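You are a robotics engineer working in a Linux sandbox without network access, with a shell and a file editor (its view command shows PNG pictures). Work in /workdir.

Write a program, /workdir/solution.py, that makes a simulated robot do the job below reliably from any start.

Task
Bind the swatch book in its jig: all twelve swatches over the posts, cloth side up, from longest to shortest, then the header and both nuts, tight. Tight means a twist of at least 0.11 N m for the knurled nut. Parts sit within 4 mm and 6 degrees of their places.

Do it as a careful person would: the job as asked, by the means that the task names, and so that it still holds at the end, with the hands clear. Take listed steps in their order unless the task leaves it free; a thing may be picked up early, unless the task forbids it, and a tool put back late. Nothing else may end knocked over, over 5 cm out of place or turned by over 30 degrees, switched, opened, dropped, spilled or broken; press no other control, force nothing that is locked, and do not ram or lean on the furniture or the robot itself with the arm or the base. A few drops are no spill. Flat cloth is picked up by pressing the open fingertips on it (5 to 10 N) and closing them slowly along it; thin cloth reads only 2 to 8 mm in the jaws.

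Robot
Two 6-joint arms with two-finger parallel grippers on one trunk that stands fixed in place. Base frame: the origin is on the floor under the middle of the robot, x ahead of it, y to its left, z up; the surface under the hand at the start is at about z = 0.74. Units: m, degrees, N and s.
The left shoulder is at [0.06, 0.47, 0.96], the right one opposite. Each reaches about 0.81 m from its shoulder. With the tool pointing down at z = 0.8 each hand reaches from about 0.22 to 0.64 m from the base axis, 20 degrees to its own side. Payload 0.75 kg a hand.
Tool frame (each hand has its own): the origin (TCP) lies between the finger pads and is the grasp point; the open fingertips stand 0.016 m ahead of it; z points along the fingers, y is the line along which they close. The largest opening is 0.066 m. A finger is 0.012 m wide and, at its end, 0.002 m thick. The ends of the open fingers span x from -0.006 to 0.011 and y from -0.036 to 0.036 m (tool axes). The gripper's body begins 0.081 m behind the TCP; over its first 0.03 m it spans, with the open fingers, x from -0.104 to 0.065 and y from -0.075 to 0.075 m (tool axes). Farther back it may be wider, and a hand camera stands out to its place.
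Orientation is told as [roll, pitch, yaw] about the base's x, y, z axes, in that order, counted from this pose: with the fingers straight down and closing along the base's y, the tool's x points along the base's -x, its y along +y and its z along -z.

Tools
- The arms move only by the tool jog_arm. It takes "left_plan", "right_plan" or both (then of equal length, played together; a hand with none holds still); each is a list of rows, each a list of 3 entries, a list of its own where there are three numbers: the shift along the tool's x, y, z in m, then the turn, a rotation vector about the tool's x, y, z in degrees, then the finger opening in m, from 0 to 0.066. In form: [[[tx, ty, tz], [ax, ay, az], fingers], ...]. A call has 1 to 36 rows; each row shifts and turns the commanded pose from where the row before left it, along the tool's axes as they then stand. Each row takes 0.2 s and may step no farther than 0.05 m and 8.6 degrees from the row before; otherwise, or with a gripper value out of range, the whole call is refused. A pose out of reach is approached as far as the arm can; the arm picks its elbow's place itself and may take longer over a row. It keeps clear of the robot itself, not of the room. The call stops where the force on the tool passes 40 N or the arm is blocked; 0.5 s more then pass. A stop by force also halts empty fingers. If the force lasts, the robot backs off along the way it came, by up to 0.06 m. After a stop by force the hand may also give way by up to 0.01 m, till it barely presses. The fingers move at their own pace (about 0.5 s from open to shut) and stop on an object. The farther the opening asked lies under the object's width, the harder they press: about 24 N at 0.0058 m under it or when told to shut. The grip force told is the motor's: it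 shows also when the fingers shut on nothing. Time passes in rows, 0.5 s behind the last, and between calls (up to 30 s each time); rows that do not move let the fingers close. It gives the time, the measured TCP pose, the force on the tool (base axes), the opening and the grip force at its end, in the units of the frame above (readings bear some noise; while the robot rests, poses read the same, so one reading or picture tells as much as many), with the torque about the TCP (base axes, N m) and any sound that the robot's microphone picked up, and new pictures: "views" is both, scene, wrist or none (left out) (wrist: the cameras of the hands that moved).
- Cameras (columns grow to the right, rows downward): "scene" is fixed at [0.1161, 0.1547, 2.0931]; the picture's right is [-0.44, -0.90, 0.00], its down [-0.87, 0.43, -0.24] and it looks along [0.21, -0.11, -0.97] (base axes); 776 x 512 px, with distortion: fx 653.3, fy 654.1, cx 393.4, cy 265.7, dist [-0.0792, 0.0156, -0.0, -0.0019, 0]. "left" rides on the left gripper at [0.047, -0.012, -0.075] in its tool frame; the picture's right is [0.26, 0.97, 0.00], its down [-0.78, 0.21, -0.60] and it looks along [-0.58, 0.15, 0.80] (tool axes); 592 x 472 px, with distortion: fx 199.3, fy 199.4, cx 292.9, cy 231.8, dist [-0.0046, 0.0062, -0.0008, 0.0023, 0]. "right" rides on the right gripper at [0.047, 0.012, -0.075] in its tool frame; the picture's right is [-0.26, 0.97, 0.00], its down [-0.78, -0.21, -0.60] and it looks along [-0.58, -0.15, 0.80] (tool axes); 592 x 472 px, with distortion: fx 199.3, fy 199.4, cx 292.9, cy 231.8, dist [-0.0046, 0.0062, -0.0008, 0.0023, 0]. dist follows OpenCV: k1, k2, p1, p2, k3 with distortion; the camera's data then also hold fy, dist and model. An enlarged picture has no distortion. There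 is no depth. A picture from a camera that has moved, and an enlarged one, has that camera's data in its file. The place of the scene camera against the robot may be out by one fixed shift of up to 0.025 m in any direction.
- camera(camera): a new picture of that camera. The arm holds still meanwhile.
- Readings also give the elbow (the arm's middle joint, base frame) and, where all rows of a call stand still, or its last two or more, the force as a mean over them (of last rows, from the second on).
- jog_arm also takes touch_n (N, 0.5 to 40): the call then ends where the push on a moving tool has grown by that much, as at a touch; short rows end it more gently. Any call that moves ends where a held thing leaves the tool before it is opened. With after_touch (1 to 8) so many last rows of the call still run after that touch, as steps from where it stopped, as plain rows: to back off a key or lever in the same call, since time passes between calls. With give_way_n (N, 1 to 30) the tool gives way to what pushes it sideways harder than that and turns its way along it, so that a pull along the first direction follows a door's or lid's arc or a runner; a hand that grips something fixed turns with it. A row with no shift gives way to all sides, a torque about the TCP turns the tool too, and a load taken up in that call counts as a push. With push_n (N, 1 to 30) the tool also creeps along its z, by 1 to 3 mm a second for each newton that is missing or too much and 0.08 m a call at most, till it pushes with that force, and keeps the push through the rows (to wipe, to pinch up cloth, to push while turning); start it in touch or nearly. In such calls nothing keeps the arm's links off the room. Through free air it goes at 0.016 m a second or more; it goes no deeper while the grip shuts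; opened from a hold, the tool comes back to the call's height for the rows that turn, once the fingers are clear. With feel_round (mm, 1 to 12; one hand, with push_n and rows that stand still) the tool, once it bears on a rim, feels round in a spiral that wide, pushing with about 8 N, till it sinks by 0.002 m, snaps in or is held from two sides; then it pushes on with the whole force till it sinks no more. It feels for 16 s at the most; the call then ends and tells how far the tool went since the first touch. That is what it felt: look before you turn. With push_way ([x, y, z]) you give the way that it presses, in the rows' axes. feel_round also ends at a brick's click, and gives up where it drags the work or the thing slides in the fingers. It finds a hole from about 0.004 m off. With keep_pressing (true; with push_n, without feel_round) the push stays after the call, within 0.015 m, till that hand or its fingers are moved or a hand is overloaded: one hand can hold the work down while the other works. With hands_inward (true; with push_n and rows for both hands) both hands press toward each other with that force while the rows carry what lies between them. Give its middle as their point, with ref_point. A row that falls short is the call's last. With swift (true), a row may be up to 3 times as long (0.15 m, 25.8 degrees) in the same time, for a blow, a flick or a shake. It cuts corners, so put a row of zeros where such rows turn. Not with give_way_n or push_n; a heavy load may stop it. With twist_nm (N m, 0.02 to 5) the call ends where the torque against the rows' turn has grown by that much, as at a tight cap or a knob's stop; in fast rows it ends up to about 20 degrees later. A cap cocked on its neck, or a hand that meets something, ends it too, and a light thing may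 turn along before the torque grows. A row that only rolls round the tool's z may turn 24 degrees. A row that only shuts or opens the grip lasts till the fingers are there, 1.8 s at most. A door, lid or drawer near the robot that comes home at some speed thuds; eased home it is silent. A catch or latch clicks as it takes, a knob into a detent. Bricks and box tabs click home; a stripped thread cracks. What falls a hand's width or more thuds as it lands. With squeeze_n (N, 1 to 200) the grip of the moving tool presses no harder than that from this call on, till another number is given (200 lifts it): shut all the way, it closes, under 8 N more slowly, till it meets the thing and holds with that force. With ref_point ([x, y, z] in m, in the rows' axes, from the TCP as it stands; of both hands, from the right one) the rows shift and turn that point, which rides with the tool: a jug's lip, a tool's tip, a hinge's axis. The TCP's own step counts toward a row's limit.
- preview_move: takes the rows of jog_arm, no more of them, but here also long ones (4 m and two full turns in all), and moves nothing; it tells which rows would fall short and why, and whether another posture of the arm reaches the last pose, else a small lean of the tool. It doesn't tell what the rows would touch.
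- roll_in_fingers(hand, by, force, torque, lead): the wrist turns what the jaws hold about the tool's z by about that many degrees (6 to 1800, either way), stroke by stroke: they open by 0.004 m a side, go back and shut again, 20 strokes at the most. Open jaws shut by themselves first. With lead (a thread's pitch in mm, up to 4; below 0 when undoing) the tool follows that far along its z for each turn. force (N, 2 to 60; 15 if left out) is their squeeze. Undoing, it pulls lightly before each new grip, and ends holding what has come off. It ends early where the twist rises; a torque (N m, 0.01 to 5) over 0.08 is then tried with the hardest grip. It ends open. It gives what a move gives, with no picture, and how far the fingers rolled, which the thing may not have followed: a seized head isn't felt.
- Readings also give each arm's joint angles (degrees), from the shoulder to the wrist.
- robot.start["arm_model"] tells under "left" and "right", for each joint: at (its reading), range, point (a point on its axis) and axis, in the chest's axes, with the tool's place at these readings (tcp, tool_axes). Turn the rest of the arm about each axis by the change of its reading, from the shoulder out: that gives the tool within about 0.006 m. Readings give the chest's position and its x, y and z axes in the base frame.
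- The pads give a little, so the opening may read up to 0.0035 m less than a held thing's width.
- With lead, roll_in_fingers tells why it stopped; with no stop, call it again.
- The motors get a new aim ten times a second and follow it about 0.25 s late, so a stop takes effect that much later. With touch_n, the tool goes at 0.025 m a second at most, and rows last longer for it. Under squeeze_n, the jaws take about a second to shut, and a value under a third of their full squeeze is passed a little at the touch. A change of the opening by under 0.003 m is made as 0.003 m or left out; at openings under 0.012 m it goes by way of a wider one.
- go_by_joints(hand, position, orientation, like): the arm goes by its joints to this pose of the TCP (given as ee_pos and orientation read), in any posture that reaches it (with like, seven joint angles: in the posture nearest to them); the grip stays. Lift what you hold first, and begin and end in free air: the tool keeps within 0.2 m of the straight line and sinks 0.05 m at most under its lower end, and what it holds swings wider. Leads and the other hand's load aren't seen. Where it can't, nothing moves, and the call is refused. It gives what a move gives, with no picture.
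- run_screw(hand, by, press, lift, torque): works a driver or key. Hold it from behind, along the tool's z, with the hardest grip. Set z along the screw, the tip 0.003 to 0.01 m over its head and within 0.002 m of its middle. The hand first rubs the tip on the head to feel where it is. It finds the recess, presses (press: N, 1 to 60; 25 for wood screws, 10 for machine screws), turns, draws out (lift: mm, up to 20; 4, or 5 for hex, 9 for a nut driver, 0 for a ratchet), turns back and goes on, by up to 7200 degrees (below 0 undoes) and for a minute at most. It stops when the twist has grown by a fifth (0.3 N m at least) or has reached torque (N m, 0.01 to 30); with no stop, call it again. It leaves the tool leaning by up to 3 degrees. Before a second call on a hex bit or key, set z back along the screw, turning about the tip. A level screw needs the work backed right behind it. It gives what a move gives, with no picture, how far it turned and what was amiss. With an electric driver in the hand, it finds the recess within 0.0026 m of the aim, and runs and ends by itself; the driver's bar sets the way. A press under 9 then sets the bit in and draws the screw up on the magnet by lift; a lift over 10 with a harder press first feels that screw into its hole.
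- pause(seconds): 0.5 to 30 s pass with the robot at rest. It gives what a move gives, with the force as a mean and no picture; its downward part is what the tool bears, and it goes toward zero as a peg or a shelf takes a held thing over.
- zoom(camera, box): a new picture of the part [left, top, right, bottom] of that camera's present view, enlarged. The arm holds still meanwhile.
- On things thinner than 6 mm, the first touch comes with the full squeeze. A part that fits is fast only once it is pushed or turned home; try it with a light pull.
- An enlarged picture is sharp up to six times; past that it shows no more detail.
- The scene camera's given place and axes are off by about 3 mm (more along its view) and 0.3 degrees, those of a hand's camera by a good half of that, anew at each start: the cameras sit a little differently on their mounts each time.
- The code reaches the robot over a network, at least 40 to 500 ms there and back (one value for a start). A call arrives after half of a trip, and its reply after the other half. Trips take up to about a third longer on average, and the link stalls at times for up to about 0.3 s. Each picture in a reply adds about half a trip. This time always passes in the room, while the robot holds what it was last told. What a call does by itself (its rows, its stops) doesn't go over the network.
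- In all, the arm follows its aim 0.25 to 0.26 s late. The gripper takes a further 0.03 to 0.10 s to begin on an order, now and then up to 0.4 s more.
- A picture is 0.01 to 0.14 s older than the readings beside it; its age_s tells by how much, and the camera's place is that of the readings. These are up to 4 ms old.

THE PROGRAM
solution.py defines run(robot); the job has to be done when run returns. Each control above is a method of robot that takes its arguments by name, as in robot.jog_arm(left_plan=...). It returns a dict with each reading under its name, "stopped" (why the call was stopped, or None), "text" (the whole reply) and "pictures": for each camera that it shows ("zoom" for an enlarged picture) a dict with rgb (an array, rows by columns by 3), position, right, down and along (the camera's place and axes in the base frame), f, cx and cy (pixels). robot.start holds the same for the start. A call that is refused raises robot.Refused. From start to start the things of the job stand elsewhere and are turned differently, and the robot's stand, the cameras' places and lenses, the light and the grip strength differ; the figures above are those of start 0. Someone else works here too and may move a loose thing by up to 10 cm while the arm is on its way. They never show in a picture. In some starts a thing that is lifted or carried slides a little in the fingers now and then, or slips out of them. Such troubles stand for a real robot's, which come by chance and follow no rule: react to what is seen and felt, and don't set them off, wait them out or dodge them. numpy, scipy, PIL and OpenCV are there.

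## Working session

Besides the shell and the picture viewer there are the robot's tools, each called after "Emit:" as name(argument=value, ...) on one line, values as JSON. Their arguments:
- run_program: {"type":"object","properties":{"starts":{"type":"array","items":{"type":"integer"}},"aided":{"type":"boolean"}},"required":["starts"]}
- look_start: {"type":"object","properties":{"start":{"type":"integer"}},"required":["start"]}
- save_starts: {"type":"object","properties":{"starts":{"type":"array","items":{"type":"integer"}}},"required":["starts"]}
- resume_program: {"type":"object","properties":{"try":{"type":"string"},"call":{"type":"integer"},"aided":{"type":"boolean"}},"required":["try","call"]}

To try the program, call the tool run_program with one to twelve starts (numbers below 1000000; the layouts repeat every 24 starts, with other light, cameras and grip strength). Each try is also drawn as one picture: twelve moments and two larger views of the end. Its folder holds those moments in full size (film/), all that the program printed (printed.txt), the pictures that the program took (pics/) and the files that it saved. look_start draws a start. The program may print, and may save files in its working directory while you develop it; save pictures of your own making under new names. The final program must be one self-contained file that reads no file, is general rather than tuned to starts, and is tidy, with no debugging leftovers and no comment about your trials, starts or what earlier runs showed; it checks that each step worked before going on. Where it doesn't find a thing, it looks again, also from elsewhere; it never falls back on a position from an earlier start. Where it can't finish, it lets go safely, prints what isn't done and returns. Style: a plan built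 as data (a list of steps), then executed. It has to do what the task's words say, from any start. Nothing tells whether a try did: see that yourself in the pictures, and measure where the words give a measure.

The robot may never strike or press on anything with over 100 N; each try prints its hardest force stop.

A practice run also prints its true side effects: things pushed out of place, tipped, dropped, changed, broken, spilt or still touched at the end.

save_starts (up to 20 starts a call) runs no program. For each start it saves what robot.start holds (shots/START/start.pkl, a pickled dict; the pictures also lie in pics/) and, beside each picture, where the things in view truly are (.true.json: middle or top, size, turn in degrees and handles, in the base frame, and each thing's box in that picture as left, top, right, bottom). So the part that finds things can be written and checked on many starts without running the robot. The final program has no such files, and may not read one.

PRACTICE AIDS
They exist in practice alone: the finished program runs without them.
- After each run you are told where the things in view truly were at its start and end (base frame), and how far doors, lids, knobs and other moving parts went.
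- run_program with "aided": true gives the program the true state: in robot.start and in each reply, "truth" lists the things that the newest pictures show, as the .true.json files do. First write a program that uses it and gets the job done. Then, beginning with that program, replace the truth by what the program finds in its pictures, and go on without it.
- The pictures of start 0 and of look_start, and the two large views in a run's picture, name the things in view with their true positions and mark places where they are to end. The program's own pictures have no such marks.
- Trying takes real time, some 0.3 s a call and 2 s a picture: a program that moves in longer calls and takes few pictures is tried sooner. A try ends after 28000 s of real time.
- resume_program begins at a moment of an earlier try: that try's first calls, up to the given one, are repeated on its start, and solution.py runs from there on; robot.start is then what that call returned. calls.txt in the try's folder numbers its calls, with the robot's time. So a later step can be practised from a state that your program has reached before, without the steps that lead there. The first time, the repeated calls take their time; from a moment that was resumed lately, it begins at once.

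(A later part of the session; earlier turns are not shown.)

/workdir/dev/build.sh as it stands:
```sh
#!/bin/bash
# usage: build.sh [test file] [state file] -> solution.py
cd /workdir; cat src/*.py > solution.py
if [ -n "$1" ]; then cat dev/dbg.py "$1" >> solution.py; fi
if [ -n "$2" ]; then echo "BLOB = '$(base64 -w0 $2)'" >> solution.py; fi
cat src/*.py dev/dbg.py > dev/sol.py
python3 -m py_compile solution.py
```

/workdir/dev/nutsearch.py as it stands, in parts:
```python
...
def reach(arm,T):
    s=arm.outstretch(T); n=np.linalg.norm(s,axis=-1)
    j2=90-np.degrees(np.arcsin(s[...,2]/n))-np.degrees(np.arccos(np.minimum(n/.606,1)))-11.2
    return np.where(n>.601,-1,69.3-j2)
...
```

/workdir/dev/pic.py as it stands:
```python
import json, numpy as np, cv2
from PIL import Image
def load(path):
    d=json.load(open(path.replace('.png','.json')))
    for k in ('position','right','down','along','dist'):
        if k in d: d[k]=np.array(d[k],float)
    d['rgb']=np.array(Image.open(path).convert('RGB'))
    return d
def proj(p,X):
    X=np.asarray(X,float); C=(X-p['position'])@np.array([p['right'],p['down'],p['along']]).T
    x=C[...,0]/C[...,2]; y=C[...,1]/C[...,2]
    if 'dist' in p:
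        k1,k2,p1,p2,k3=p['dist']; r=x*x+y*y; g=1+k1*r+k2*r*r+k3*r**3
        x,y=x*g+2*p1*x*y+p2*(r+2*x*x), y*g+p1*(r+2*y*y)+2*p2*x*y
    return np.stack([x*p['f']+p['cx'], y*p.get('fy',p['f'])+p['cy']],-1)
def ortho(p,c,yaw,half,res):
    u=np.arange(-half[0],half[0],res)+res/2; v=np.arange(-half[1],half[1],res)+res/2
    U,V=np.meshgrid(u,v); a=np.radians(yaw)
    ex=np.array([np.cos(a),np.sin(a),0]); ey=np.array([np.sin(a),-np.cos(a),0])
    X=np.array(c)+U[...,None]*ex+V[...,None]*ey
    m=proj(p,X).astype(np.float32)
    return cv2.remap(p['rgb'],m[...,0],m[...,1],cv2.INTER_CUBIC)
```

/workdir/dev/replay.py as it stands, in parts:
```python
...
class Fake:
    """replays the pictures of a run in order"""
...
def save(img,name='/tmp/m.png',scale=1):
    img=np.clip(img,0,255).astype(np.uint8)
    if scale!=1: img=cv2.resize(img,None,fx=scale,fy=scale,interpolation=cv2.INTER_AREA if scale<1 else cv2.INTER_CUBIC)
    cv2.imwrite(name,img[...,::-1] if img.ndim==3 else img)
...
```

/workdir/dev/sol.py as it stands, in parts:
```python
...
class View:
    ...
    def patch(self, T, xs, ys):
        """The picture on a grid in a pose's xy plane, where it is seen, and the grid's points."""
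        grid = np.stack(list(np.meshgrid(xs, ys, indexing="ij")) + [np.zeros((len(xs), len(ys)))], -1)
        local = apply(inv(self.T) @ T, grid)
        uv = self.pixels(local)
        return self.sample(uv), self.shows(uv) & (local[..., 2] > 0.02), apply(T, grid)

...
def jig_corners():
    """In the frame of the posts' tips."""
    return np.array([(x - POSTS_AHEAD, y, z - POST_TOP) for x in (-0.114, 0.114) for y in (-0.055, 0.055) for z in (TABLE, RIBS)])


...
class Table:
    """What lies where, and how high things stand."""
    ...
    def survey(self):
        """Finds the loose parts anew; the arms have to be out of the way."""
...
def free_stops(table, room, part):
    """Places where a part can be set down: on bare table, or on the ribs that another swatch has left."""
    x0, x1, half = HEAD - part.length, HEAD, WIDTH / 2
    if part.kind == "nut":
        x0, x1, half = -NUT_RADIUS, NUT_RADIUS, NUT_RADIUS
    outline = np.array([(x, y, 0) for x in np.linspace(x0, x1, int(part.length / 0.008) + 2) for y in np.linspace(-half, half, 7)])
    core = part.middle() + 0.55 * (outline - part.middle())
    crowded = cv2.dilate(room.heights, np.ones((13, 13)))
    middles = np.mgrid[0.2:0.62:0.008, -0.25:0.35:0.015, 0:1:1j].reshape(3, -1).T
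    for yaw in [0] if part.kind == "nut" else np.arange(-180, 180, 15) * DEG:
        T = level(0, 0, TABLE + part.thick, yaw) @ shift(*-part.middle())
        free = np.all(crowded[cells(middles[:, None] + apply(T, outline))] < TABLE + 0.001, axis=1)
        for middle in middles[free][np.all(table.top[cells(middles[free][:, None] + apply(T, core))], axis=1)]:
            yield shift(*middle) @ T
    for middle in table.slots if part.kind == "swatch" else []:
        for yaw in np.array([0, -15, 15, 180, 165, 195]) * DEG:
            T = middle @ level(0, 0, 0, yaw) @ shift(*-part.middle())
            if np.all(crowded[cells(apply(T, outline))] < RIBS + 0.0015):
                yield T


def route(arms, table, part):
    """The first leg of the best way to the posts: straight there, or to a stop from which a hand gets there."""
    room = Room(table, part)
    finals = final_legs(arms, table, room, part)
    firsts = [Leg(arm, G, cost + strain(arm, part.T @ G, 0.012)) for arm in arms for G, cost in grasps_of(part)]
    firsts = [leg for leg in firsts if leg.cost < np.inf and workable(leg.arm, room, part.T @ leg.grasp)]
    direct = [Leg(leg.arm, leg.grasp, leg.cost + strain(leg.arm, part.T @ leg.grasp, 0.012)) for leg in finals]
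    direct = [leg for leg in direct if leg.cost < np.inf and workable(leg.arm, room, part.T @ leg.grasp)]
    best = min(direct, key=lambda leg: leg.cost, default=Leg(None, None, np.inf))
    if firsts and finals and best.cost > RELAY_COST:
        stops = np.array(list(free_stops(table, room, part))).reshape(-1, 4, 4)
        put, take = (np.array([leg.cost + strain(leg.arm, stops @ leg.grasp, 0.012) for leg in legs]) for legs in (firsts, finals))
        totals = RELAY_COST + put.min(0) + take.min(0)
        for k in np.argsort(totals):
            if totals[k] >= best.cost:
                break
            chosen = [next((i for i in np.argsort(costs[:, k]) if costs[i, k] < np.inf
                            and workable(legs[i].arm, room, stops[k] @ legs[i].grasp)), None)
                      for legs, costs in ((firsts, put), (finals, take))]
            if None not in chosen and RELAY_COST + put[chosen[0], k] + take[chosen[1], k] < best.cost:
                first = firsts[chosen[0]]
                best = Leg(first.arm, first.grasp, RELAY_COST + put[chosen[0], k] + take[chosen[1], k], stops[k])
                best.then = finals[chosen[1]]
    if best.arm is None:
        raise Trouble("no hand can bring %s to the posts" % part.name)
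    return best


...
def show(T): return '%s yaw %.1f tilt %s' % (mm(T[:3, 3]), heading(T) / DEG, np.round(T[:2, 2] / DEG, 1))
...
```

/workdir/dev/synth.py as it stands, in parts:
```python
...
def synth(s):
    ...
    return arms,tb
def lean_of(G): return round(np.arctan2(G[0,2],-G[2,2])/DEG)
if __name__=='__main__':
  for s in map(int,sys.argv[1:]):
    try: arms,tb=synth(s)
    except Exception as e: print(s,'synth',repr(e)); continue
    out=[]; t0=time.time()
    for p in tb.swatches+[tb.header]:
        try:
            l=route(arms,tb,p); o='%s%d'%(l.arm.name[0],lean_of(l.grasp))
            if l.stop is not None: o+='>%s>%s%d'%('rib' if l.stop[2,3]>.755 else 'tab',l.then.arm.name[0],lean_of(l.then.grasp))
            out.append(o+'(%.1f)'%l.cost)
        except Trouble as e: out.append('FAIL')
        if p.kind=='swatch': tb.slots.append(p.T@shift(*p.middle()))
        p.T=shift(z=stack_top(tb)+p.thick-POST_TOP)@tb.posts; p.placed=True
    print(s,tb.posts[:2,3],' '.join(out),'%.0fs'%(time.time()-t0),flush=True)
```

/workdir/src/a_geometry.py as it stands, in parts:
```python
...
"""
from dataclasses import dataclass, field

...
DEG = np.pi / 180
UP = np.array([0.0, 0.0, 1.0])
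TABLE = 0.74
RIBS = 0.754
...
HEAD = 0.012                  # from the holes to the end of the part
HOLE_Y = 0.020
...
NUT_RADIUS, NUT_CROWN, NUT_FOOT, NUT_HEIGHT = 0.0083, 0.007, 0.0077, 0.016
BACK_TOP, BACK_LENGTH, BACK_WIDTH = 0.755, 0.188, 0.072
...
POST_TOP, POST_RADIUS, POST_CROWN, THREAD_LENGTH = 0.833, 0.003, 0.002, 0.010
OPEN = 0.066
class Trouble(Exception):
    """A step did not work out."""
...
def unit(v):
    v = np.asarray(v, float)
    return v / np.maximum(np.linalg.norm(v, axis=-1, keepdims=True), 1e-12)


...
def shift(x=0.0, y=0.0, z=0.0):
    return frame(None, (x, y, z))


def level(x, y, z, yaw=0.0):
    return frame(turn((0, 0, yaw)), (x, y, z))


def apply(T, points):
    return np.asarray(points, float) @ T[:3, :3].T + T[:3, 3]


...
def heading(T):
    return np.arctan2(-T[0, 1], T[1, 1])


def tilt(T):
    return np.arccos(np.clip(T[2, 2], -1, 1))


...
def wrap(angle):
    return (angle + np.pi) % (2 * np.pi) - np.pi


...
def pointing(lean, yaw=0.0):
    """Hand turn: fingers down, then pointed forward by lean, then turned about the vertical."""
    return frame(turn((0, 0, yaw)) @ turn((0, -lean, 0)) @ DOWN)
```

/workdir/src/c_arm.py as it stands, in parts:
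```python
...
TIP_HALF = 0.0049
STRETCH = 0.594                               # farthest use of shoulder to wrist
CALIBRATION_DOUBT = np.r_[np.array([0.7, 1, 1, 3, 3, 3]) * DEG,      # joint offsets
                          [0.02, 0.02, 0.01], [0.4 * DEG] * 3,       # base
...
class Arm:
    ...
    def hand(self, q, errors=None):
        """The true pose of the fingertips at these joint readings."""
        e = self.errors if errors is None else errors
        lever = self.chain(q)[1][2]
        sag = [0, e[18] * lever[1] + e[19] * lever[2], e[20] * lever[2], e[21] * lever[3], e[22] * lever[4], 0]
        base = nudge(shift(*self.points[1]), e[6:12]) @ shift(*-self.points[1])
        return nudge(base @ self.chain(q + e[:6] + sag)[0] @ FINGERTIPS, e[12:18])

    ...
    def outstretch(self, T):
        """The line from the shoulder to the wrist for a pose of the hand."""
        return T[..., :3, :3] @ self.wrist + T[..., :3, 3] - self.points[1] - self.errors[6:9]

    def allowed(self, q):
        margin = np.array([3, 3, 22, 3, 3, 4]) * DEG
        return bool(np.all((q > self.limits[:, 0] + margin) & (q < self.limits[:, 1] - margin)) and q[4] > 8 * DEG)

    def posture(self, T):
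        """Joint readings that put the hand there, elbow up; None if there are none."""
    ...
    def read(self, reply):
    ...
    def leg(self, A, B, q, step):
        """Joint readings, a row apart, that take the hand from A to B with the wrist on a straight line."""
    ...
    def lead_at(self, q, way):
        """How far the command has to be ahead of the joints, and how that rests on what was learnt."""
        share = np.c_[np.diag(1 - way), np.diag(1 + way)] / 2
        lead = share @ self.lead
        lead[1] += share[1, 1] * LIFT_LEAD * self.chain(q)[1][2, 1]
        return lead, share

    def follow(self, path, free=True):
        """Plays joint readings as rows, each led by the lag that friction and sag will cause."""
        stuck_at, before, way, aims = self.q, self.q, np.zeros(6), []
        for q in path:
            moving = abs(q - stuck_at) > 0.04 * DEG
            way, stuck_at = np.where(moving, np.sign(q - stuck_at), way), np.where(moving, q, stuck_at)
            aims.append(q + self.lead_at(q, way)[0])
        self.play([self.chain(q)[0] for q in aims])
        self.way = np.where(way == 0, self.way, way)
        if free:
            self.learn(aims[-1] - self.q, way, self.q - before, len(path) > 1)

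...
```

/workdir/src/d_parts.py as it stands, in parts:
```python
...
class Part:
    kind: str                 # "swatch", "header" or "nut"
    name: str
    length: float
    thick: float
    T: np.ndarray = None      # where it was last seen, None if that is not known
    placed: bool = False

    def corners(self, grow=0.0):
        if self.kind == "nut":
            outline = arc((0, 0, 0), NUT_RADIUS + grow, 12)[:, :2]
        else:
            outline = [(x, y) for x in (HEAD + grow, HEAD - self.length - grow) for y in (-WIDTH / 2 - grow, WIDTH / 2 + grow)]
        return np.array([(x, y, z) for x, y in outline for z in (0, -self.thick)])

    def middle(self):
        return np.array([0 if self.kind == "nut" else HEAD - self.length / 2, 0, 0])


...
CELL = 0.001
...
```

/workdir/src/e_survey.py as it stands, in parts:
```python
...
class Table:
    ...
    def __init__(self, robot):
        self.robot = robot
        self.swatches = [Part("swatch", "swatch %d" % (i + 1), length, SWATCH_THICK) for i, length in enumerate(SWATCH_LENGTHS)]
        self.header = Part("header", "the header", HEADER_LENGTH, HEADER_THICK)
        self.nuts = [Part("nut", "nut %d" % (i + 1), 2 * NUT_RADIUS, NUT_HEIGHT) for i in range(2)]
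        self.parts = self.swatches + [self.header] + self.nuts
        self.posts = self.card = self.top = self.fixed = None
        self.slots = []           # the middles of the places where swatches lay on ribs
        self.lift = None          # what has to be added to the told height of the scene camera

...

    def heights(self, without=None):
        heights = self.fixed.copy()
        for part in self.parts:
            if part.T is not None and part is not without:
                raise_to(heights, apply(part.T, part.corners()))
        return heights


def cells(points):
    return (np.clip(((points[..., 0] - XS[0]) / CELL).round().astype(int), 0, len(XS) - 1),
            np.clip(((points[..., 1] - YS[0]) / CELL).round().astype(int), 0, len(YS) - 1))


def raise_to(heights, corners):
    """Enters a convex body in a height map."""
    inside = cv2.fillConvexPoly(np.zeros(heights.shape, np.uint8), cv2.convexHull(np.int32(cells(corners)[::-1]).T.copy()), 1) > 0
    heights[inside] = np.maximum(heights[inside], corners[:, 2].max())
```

```bash
cd /workdir; cp -r src /tmp/src_bak1; python3 - <<'E'
p='src/c_arm.py'; s=open(p).read()
s=s.replace('''STRETCH = 0.594                               # farthest use of shoulder to wrist
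''','''STRAIGHT, STRETCH = 0.606, 0.594              # from shoulder to wrist: the most there is, and the most in use
''')
s=s.replace('''    def allowed(self, q):
        margin = np.array([3, 3, 22, 3, 3, 4]) * DEG
''','''    def slopes(self, T):
        """How steeply the upper arm rises, and how far the wrist is bent, for a pose of the hand."""
        span = self.outstretch(T)
        length = np.linalg.norm(span, axis=-1)
        rise, fold = np.arcsin(span[..., 2] / length), np.arccos(np.minimum(length / STRAIGHT, 1))
        forearm = unit(span * (1, 1, 0)) * np.cos(rise - fold)[..., None] + UP * np.sin(rise - fold)[..., None]
        bend = np.arccos(np.clip((forearm * T[..., :3, 2]).sum(-1), -1, 1))
        return rise + fold, np.where(T[..., 2, 2] < forearm[..., 2] + 0.3 * bend, bend, 0)

    def lowest_slope(self):
        return self.slopes(self.hand(np.array([35 * DEG, self.limits[1, 1], 40 * DEG, 0, 25 * DEG, 0])))[0]

    def azimuth(self, T):
        """The direction from the shoulder to a place."""
        return np.arctan2(T[..., 1, 3] - self.points[1, 1], T[..., 0, 3] - self.points[1, 0])

    def allowed(self, q):
        margin = np.array([3, 0, 22, 3, 3, 4]) * DEG
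''')
s=s.replace('''            aims.append(q + self.lead_at(q, way)[0])
''','''            aims.append(np.minimum(q + self.lead_at(q, way)[0], self.limits[:, 1] - 0.2 * DEG))
''')
open(p,'w').write(s)

p='src/e_survey.py'; s=open(p).read()
old=s[s.index("    def heights(self"):s.index("def cells")]
new='''    def seat(self, part):
        """The pose in which a part is to end."""
        before = self.parts[:self.parts.index(part)]
        z = BACK_TOP + sum(other.thick for other in before if other.kind != "nut") + part.thick
        return self.posts @ shift(0, part.post, z - POST_TOP)

    def heights(self, part, in_its_turn=False):
        """The heights of all but this part: now, or when the parts before it will be in their seats."""
        heights = self.fixed.copy()
        for index, other in enumerate(self.parts):
            T = self.seat(other) if in_its_turn and index < self.parts.index(part) else other.T
            if T is not None and other is not part:
                raise_to(heights, apply(T, other.corners()))
        return heights


'''
s=s.replace(old,new)
s=s.replace('''[Part("nut", "nut %d" % (i + 1), 2 * NUT_RADIUS, NUT_HEIGHT) for i in range(2)]''','''[Part("nut", "the %s nut" % name, 2 * NUT_RADIUS, NUT_HEIGHT, post) for name, post in (("left", HOLE_Y), ("right", -HOLE_Y))]''')
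open(p,'w').write(s)
p='src/d_parts.py'; s=open(p).read()
s=s.replace('''    thick: float
''','''    thick: float
    post: float = 0.0         # a nut's place across the book
''')
open(p,'w').write(s)
E
cat > src/g_route.py <<'E'
# ---------------------------------------------------------------- which hand takes a part, and how

RELAY_COST = 2.5
CLEARANCES = [(0.008, 0.0), (0.005, 1.0), (0.003, 3.0), (0.0015, 6.0)]      # around the hand, and what each costs
NUT_OPENING = 0.030
HAND_BODY = [((-0.022, -0.075, -0.117), (0.017, 0.075, -0.090)),            # rail
             ((-0.037, -0.040, -0.117), (0.028, 0.040, -0.100)),
             ((-0.110, -0.022, -0.153), (-0.037, 0.022, -0.105)),           # unused camera
             ((-0.032, -0.032, -0.210), (0.032, 0.032, -0.125))]            # wrist


@dataclass
class Leg:
    """One carry: the arm, its hand's pose in the part's frame, and where the part is set down if not on the posts."""
    arm: Arm
    hold: np.ndarray          # while the part is carried
    cost: float
    grasp: np.ndarray = None  # as the fingers close: a nut may be taken from any side, and off their middle
    opening: float = OPEN
    stop: np.ndarray = None


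def box_points(low, high):
    """Points on the faces of a box, too close together for a post to pass between them."""
    grid = np.stack(np.meshgrid(*[np.linspace(a, b, int((b - a) / 0.008) + 2) for a, b in zip(low, high)]), -1).reshape(-1, 3)
    return grid[(grid[:, 0] == low[0]) | (grid[:, 0] == high[0]) | (grid[:, 2] == high[2])]


def body_points(arm):
    y = arm.told_mount[1, 3]
    return np.vstack([box_points(*box) for box in HAND_BODY + [((0.03, y - 0.014, -0.115), (0.062, y + 0.014, -0.086))]])


def finger_points(opening):
    depth = np.r_[0:0.03:0.003, 0.03:0.09:0.006]
    flare = np.minimum(depth, 0.06)
    return np.vstack([np.c_[x * (TIP_HALF + 0.36 * flare), side * (opening / 2 + y + slope * flare), -depth] for side in (-1, 1)
                      for x, y, slope in ((-1, 0, 0.11), (1, 0, 0.11), (-0.7, 0.0025, 0.42), (0, 0.0025, 0.42), (0.7, 0.0025, 0.42))])


def widened(heights, radius):
    return cv2.dilate(heights, cv2.getStructuringElement(cv2.MORPH_ELLIPSE, (2 * round(radius / CELL) + 1,) * 2))


class Room:
    """The heights around a part, and how closely a hand has to pass them."""

    def __init__(self, arms, table, part, in_its_turn=False):
        self.heights = table.heights(part, in_its_turn)
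        self.wider = [widened(self.heights, clearance) for clearance, _ in CLEARANCES]
        self.bodies = {arm: body_points(arm) for arm in arms}

    def crowding(self, arm, T, opening=None):
        """What the nearness of things costs at one or many poses; without an opening, the fingers are left out."""
        body, fingers = self.bodies[arm], finger_points(opening) if opening else np.zeros((0, 3))
        points = np.vstack([body, fingers]) @ np.swapaxes(T[..., :3, :3], -1, -2) + T[..., None, :3, 3]
        at, cost = cells(points), np.full(T.shape[:-2], np.inf)
        for (clearance, price), heights in zip(CLEARANCES[::-1], self.wider[::-1]):
            least = np.r_[np.full(len(body), 0.001 + 0.6 * clearance), np.full(len(fingers), -0.0025)]
            cost = np.where(np.all(points[..., 2] > heights[at] + least, axis=-1), price, cost)
        return cost


def strain(arm, T, rise=0.012):
    """What it costs to work with the hand at one or many poses and that much higher; infinite beyond its reach."""
    span, (slope, bend) = arm.outstretch(T), arm.slopes(T)
    stretch = np.maximum(np.linalg.norm(span, axis=-1), np.linalg.norm(span + rise * UP, axis=-1))
    spare = slope - arm.lowest_slope()
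    cost = sum(np.maximum(excess, 0) ** 2 for excess in ((stretch - 0.55) / 0.04, (4 * DEG - spare) / (2 * DEG), 2 - bend / (12 * DEG)))
    return np.where((stretch > STRETCH - 0.002) | (spare < 0.7 * DEG) | (bend < 12 * DEG), np.inf, cost)


def about_upright(angles):
    return np.array([level(0, 0, 0, angle) for angle in angles])


def holds_of(part):
    """Ways to hold a part, with their costs: flat ones across their width, the fingertips level with their underside."""
    if part.kind == "nut":
        return [(shift(z=-0.008 + 0.003 * lean) @ pointing(lean) @ shift(z=0.0015), (lean / (25 * DEG) - 1) ** 2)
                for lean in np.arange(6, 58, 3) * DEG]
    balance = -part.middle()[0]
    return [(shift(-behind, 0, TIP_HALF * abs(np.sin(lean)) - part.thick) @ pointing(lean), (lean / (32 * DEG)) ** 2 + 20 * abs(behind - balance))
            for behind in (balance, balance - 0.02, balance + 0.02) if 0.008 < behind < part.length - HEAD - 0.008
            for lean in np.arange(-30, 51, 5) * DEG]


def first_legs(arms, room, part):
    """For each hand and hold, the best way to take the part from where it lies."""
    swings = np.arange(-90, 91, 6) * DEG if part.kind == "nut" else np.zeros(1)
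    legs = []
    for arm in arms:
        sides = about_upright(swings + (arm.azimuth(part.T) - heading(part.T) if part.kind == "nut" else 0))
        for hold, cost in holds_of(part):
            best = Leg(arm, hold, np.inf)
            for aside in (0, 0.01, -0.01, 0.02, -0.02) if part.kind == "nut" else (0,):
                opening = min(NUT_OPENING + 2 * abs(aside), OPEN) if part.kind == "nut" else OPEN
                grasps = sides @ hold @ shift(y=aside)
                costs = cost + strain(arm, part.T @ grasps) + 70 * abs(aside) + (swings / (60 * DEG)) ** 2
                hopeful = costs < best.cost
                costs[hopeful] += room.crowding(arm, part.T @ grasps[hopeful], opening)
                k = np.argmin(costs)
                if costs[k] < best.cost and arm.posture(part.T @ grasps[k]) is not None:
                    best = Leg(arm, hold, costs[k], grasps[k], opening)
            legs.append(best)
    return legs


def stroke_of(arm, seat, hold):
    """How far to either side of the line from its shoulder a hand can swing round a nut on its post."""
    swings = np.arange(0, 61, 2) * DEG
    poses = shift(*seat[:3, 3] + 0.008 * UP) @ about_upright(arm.azimuth(seat) + swings) @ hold
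    possible = (strain(arm, poses, 0.02) < np.inf) & (arm.slopes(poses)[1] > 28 * DEG)
    return swings[np.cumprod(possible) > 0].max(initial=0)


def final_legs(arms, table, room, part):
    """For each hand and hold, what it costs to bring the part down over the posts."""
    seat, legs = table.seat(part), []
    for arm in arms:
        for hold, cost in holds_of(part):
            if part.kind == "nut":
                stroke = stroke_of(arm, seat, hold)
                cost += 4 * (1 - stroke / (60 * DEG)) if stroke > 25 * DEG and tilt(hold @ pointing(0)) < 40 * DEG else np.inf
            else:
                low = shift(z=0.004) @ seat @ hold
                cost += strain(arm, low, POST_TOP + part.thick + 0.008 - seat[2, 3]) + 2 * room.crowding(arm, low)
                cost = cost if cost < np.inf and tilt(hold @ pointing(0)) < 42 * DEG and arm.posture(low) is not None else np.inf
            legs.append(Leg(arm, hold, cost))
    return legs


def free_stops(table, room, part, margin):
    """Places where a part can be set down: on bare table, or on the ribs that another swatch has left."""
    low, high = part.corners().min(0), part.corners().max(0)
    outline = np.array([(x, y, 0) for x in np.linspace(low[0], high[0], int(part.length / 0.008) + 2) for y in np.linspace(low[1], high[1], 7)])
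    core = outline * 2.5 if part.kind == "nut" else part.middle() + 0.55 * (outline - part.middle())
    crowded = widened(room.heights, margin)
    middles = np.mgrid[0.2:0.72:0.008, -0.42:0.56:0.02, 0:1:1j].reshape(3, -1).T
    for yaw in np.arange(-180, 180, 30 if part.kind == "nut" else 15) * DEG:
        T = level(0, 0, TABLE + part.thick, yaw) @ shift(*-part.middle())
        free = middles[np.all(crowded[cells(middles[:, None] + apply(T, outline))] < TABLE + 0.001, axis=1)]
        for middle in free[np.all(table.top[cells(free[:, None] + apply(T, core))], axis=1)]:
            yield shift(*middle) @ T
    for middle in table.slots if part.kind == "swatch" else []:
        for yaw in np.array([0, -15, 15, 180, 165, 195]) * DEG:
            T = middle @ level(0, 0, 0, yaw) @ shift(*-part.middle())
            if np.all(crowded[cells(apply(T, outline))] < RIBS + 0.0015):
                yield T


def best_relay(part, stops, firsts, seconds, rooms, limit):
    """The first leg to the stop that suits one of the firsts and one of the seconds best, if that costs under limit."""
    stops, opening = np.array(stops).reshape(-1, 4, 4), NUT_OPENING if part.kind == "nut" else OPEN
    firsts, seconds = ([leg for leg in legs if leg.cost < np.inf] for legs in (firsts, seconds))
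    if not (firsts and seconds and len(stops)):
        return None
    facing = {arm: stops @ about_upright(arm.azimuth(stops) - heading(stops)) if part.kind == "nut" else stops
              for arm in {leg.arm for leg in seconds}}
    put = np.array([leg.cost + strain(leg.arm, stops @ leg.hold) for leg in firsts])
    take = np.array([leg.cost + strain(leg.arm, facing[leg.arm] @ leg.hold) for leg in seconds])

    def cheapest(legs, costs, room, place, limit):
        best = None
        for i in np.argsort(costs):
            if costs[i] >= limit:
                break
            T = place(legs[i].arm) @ legs[i].hold
            cost = costs[i] + room.crowding(legs[i].arm, T, opening)
            if cost < limit and legs[i].arm.posture(T) is not None:
                best, limit = legs[i], cost
        return best, limit
    relay, bounds = None, put.min(0) + take.min(0)
    for k in np.argsort(bounds)[:1500]:
        if bounds[k] >= limit - 0.1:
            break
        first, cost = cheapest(firsts, put[:, k], rooms[0], lambda arm: stops[k], limit - take[:, k].min())
        second, more = cheapest(seconds, take[:, k], rooms[1], lambda arm: facing[arm][k], limit - cost) if first else (None, 0)
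        if second:
            relay, limit = replace(first, cost=cost + more, stop=stops[k]), cost + more
            relay.then = second
    return relay


def route(arms, table, part):
    """The first leg of the best way to the posts: straight there, or to a stop from which a hand gets there."""
    room = Room(arms, table, part)
    firsts, finals = first_legs(arms, room, part), final_legs(arms, table, room, part)
    direct = min((replace(first, cost=first.cost + final.cost) for first, final in zip(firsts, finals)), key=lambda leg: leg.cost)
    least = RELAY_COST + min(leg.cost for leg in firsts) + min(leg.cost for leg in finals)
    relay = least < direct.cost and best_relay(part, list(free_stops(table, room, part, 0.02 if part.kind == "nut" else 0.006)),
                                               firsts, finals, (room, room), direct.cost - RELAY_COST)
    if not relay and direct.cost == np.inf:
        raise Trouble("no hand can bring %s to the posts" % part.name)
    return relay or direct


def way_out(arms, table, part):
    """A leg that takes a part aside now because the growing stack would shut it in; None if there is no need."""
    if np.linalg.norm(part.T[:2, 3] - table.posts[:2, 3]) > 0.2:
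        return None
    rooms = Room(arms, table, part), Room(arms, table, part, in_its_turn=True)
    now, later = (first_legs(arms, room, part) for room in rooms)
    if min(leg.cost for leg in later) <= min(leg.cost for leg in now) + 1.5:
        return None
    stops = [T for T in free_stops(table, rooms[0], part, 0.025) if abs(T[1, 3] - table.posts[1, 3]) > 0.17 and T[0, 3] > 0.4]
    return best_relay(part, stops, now, [Leg(arm, hold, cost) for arm in arms for hold, cost in holds_of(part)], rooms, np.inf)
E
python3 - <<'E'
p='/workdir/src/a_geometry.py'; s=open(p).read()
s=s.replace("from dataclasses import dataclass, field","from dataclasses import dataclass, replace")
s=s.replace("np.arctan2(-T[0, 1], T[1, 1])","np.arctan2(-T[..., 0, 1], T[..., 1, 1])")
open(p,'w').write(s)
p='/workdir/dev/synth.py'; s=open(p).read()
s=s[:s.index("def lean_of")]+'''def lean_of(G): return round(np.arctan2(G[0,2],-G[2,2])/DEG)
def tell(l,p):
    o='%s%d'%(l.arm.name[0],lean_of(l.hold))
    if p.kind=='nut': o+='[az%d o%d]'%(wrap(heading(p.T@l.grasp)-l.arm.azimuth(p.T))/DEG,l.opening*1000)
    if l.stop is not None: o+='>%s>%s%d'%('rib' if l.stop[2,3]>.757 else '%.2f,%.2f'%tuple(l.stop[:2,3]),l.then.arm.name[0],lean_of(l.then.hold))
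    return o+'(%.0f)'%l.cost
if __name__=='__main__':
  for s in map(int,sys.argv[1:]):
    try: arms,tb=synth(s)
    except Exception as e: print(s,'synth',repr(e)); continue
    out=[]; t0=time.time()
    for p in tb.parts[::-1]:
        if p.T is None: continue
        l=way_out(arms,tb,p)
        if l: out.append('EARLY%d:'%tb.parts.index(p)+tell(l,p)); p.T=l.stop
    for k,p in enumerate(tb.parts):
        try:
            l=route(arms,tb,p)
            if l.cost>6 or k>11: out.append('%d:'%k+tell(l,p))
        except Trouble as e: out.append('%d:FAIL'%k)
        if p.kind=='swatch': tb.slots.append(p.T@shift(*p.middle()))
        p.T=tb.seat(p); p.placed=True
    print(s,' '.join(out),'%.0fs'%(time.time()-t0),flush=True)
'''
open(p,'w').write(s)
E
dev/build.sh; export OMP_NUM_THREADS=1; time (python3 dev/synth.py $(seq 0 11) > /tmp/a.txt 2>&1 & python3 dev/synth.py $(seq 12 23) > /tmp/b.txt 2>&1; wait); cat /tmp/a.txt /tmp/b.txt
```

```text
0 EARLY14:l54[az-18 o66]>0.63,0.48>l24(4) 12:r40(4) 13:l30[az0 o30](0) 14:l36[az-24 o30](2) 13s
1 12:l0(0) 13:l24[az-59 o50](2) 14:l24[az0 o30](1) 22s
2 12:l25(2) 13:r48[az0 o50]>0.30,-0.04>l27(3) 14:l39[az-6 o30](2) 14s
3 12:l15(1) 13:r39[az0 o30]>0.29,-0.06>l24(1) 14:l33[az-30 o66](3) 17s
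4 12:l0(0) 13:r39[az0 o30]>0.22,-0.14>l24(0) 14:l18[az41 o50](2) 19s
5 12:l25(3) 13:r39[az0 o30](2) 14:l36[az0 o30](1) 14s
6 EARLY14:l39[az-18 o66]>0.63,0.50>l24(10) 12:l-20>0.29,0.43>l20(1) 13:FAIL 14:l27[az0 o30](0) 17s
7 12:l25(2) 13:l30[az0 o30](0) 14:r36[az6 o30](1) 13s
8 12:l0>0.29,0.11>r30(1) 13:l39[az5 o30](2) 14:l24[az-12 o30]>0.27,0.14>r30(0) 15s
9 12:l25(2) 13:l36[az0 o30](1) 14:FAIL 15s
10 0:FAIL 12:l25(2) 13:FAIL 14:r48[az-11 o30]>0.31,-0.16>l39(3) 14s
11 12:l10(0) 13:l24[az0 o30](0) 14:r39[az0 o30]>0.26,-0.04>l24(1) 16s
12 12:l20(1) 13:r45[az0 o30]>0.28,0.00>l21(2) 14:FAIL 15s
13 12:l25(2) 13:r39[az-24 o30](4) 14:r36[az6 o30](1) 12s
14 12:l0>0.29,0.11>r30(1) 13:r45[az6 o30]>0.64,-0.14>r36(2) 14:r30[az0 o30](0) 17s
15 EARLY13:l27[az6 o50]>0.63,0.52>l24(4) 12:l-20>0.28,0.05>l10(7) 13:l24[az0 o30](0) 14:l24[az-59 o30](1) 18s
16 12:l25(8) 13:r39[az18 o30](2) 14:l36[az18 o30](1) 12s
17 EARLY13:l48[az-11 o66]>0.68,0.54>l24(8) 12:FAIL 13:l24[az0 o30](0) 14:l33[az-24 o30](0) 17s
18 12:r15(1) 13:l36[az-11 o30](0) 14:FAIL 15s
19 12:FAIL 13:r39[az0 o30](3) 14:l45[az-54 o30]>0.60,0.20>l24(2) 20s
20 12:FAIL 13:r39[az-18 o30](2) 14:r39[az24 o30](1) 12s
21 12:l10(4) 13:FAIL 14:r39[az0 o30](3) 15s
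22 0:l35(6) 12:l-20>0.40,0.47>l30(2) 13:r39[az0 o30]>0.34,-0.02>l27(1) 14:l39[az-29 o30](4) 15s
23 12:l20(1) 13:l21[az0 o30](0) 14:FAIL 13s
real	3m8.677s
user	6m3.742s
sys	0m1.083s
```

```bash
cd /workdir; cat > /tmp/d1.py <<'E'
import sys; sys.path.insert(0,'/workdir/dev')
from synth import *
import sol
def why(s,k,turn_=True):
    arms,tb=synth(s); p=tb.parts[k]; room=Room(arms,tb,p,turn_)
    F=first_legs(arms,room,p); L=final_legs(arms,tb,room,p)
    print(s,k,show(p.T),'first',[(l.arm.name[0],lean_of(l.hold),round(l.cost,1)) for l in sorted(F,key=lambda l:l.cost)[:4] if l.cost<np.inf],'final',[(l.arm.name[0],lean_of(l.hold),round(float(l.cost),1)) for l in sorted(L,key=lambda l:l.cost)[:3] if l.cost<np.inf])
    if p.kind!='nut':
        for arm in arms:
            print('   ',arm.name,[(lean_of(h),round(float(strain(arm,p.T@h)),1),float(room.crowding(arm,p.T@h)),float(room.crowding(arm,p.T@h,OPEN))) for h,c in holds_of(p)[:17:2]])
for a in((10,0),(17,12),(19,12),(20,12),(16,12)): why(*a)
for a in((6,13),(9,14),(10,13),(12,14),(18,14),(21,13),(23,14)): why(*a,False)
E
python3 /tmp/d1.py 2>&1 | sed 's/np.float64//g'
```

```text
10 0 [479.9 -59.2 759. ] yaw 10.0 tilt [0. 0.] first [('r', 0, (0.0)), ('r', -5, (0.0)), ('r', 5, (0.0)), ('r', 10, (0.1))] final [('l', 20, 0.4), ('l', 15, 0.4), ('l', 25, 0.6)]
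    left [(-30, inf, 0.0, 0.0), (-20, inf, 0.0, 0.0), (-10, inf, 0.0, 0.0), (0, inf, 0.0, 0.0), (10, inf, 0.0, 0.0), (20, inf, 0.0, 0.0), (30, inf, 0.0, 0.0), (40, inf, 0.0, 0.0), (50, inf, 0.0, 0.0)]
    right [(-30, inf, 0.0, 0.0), (-20, 1.0, 0.0, 0.0), (-10, 0.1, 0.0, 0.0), (0, 0.0, 0.0, 0.0), (10, 0.0, 0.0, 0.0), (20, 0.0, 0.0, 0.0), (30, 0.0, 0.0, 0.0), (40, 0.0, 0.0, 0.0), (50, 0.0, 0.0, 0.0)]
17 12 [665.5 168.9 750. ] yaw -20.0 tilt [0. 0.] first [] final [('l', 20, 0.6), ('l', 25, 0.6), ('l', 15, 0.9)]
    left [(-30, inf, inf, inf), (-20, inf, inf, inf), (-10, inf, inf, inf), (0, inf, 0.0, 0.0), (10, inf, 0.0, 0.0), (20, inf, 1.0, 3.0), (30, 0.1, inf, inf), (40, 0.3, inf, inf), (50, inf, inf, inf)]
    right [(-30, inf, inf, inf), (-20, inf, inf, inf), (-10, inf, inf, inf), (0, inf, 0.0, 0.0), (10, inf, 0.0, 0.0), (20, inf, 1.0, 3.0), (30, inf, inf, inf), (40, inf, inf, inf), (50, inf, inf, inf)]
19 12 [248.3  21.  750. ] yaw -88.0 tilt [0. 0.] first [] final [('l', 10, 0.1), ('l', 15, 0.2), ('l', 5, 0.3)]
    left [(-30, 0.7, 0.0, inf), (-20, 0.0, 0.0, inf), (-10, 0.0, 0.0, inf), (0, 0.0, 0.0, inf), (10, 0.0, 0.0, inf), (20, 0.0, 0.0, inf), (30, 0.6, 0.0, inf), (40, inf, 0.0, inf), (50, inf, 0.0, inf)]
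    right [(-30, 0.1, 0.0, inf), (-20, 0.0, 0.0, inf), (-10, 0.0, 0.0, inf), (0, 0.0, 0.0, inf), (10, 0.2, 0.0, inf), (20, inf, 0.0, inf), (30, inf, 0.0, inf), (40, inf, 0.0, inf), (50, inf, 0.0, inf)]
20 12 [304.8  12.2 750. ] yaw 65.0 tilt [0. 0.] first [] final [('l', 30, 1.3), ('l', 35, 1.4), ('l', 25, 1.5)]
    left [(-30, 0.0, 0.0, inf), (-20, 0.0, 0.0, inf), (-10, 0.0, 0.0, inf), (0, 0.0, 0.0, inf), (10, 0.0, 0.0, inf), (20, 0.3, 0.0, inf), (30, inf, 0.0, inf), (40, inf, 0.0, 6.0), (50, inf, inf, inf)]
    right [(-30, inf, 0.0, inf), (-20, inf, 0.0, inf), (-10, 0.3, 0.0, inf), (0, 0.0, 0.0, inf), (10, 0.0, 0.0, inf), (20, 0.0, 0.0, inf), (30, inf, 0.0, inf), (40, inf, 0.0, 6.0), (50, inf, 6.0, 6.0)]
16 12 [300.3  -2.7 750. ] yaw -75.0 tilt [0. 0.] first [('l', 20, (6.4)), ('l', 25, (6.7)), ('r', 20, (7.3)), ('l', 30, (7.7))] final [('l', 30, 1.3), ('l', 35, 1.4), ('l', 25, 1.5)]
    left [(-30, inf, 0.0, inf), (-20, inf, 0.0, inf), (-10, 0.1, 0.0, inf), (0, 0.0, 0.0, inf), (10, 0.0, 0.0, inf), (20, 0.0, 0.0, 6.0), (30, 0.8, 0.0, 6.0), (40, inf, 0.0, 6.0), (50, inf, 0.0, 6.0)]
    right [(-30, 0.0, 0.0, inf), (-20, 0.0, 0.0, inf), (-10, 0.0, 0.0, inf), (0, 0.0, 0.0, inf), (10, 0.0, 0.0, inf), (20, 0.9, 0.0, 6.0), (30, inf, 0.0, 6.0), (40, inf, 0.0, 6.0), (50, inf, 0.0, 6.0)]
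6 13 [574.  19. 756.] yaw -66.0 tilt [0. 0.] first [] final [('l', 24, 0.0), ('l', 27, 0.0), ('l', 21, 0.0)]
9 14 [638.  74. 756.] yaw -17.0 tilt [0. 0.] first [] final [('l', 39, 1.1), ('l', 36, 1.3), ('l', 33, 1.4)]
10 13 [625.  85. 756.] yaw -131.0 tilt [0. 0.] first [] final [('l', 36, 0.3), ('l', 33, 0.4), ('l', 30, 0.6)]
12 14 [ 687. -106.  756.] yaw -21.0 tilt [0. 0.] first [] final [('l', 30, 0.0), ('l', 33, 0.1), ('l', 27, 0.1)]
18 14 [532. -23. 756.] yaw 122.0 tilt [0. 0.] first [] final [('r', 24, 0.0), ('r', 27, 0.0), ('r', 21, 0.0)]
21 13 [577. 100. 756.] yaw -106.0 tilt [0. 0.] first [] final [('l', 24, 0.0), ('l', 27, 0.0), ('l', 21, 0.0)]
23 14 [632.  49. 756.] yaw -45.0 tilt [0. 0.] first [] final [('l', 36, 0.2), ('l', 33, 0.2), ('l', 30, 0.3)]
```

```bash
cd /workdir; cat > /tmp/d2.py <<'E'
import sys; sys.path.insert(0,'/workdir/dev')
from replay import *
ims=[]
for run in('runs/012_start6','runs/011_start9','runs/011_start10','runs/011_start42'):
    tb=Table(Fake(run)); v=tb.survey(); x,y=tb.posts[:2,3]
    im=v.patch(shift(z=.754),np.arange(x+.17,x-.05,-.0004),np.arange(y+.12,y-.12,-.0004))[0]
    P=apply(tb.posts,jig_corners())
    for p in P: cv2.circle(im,(int((y+.12-p[1])/.0004),int((x+.17-p[0])/.0004)),3,(0,255,0),-1)
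    ims.append(im*1.2)
save(grid(ims,2),scale=.9)
E
python3 /tmp/d2.py
```

```text
(no output)
```

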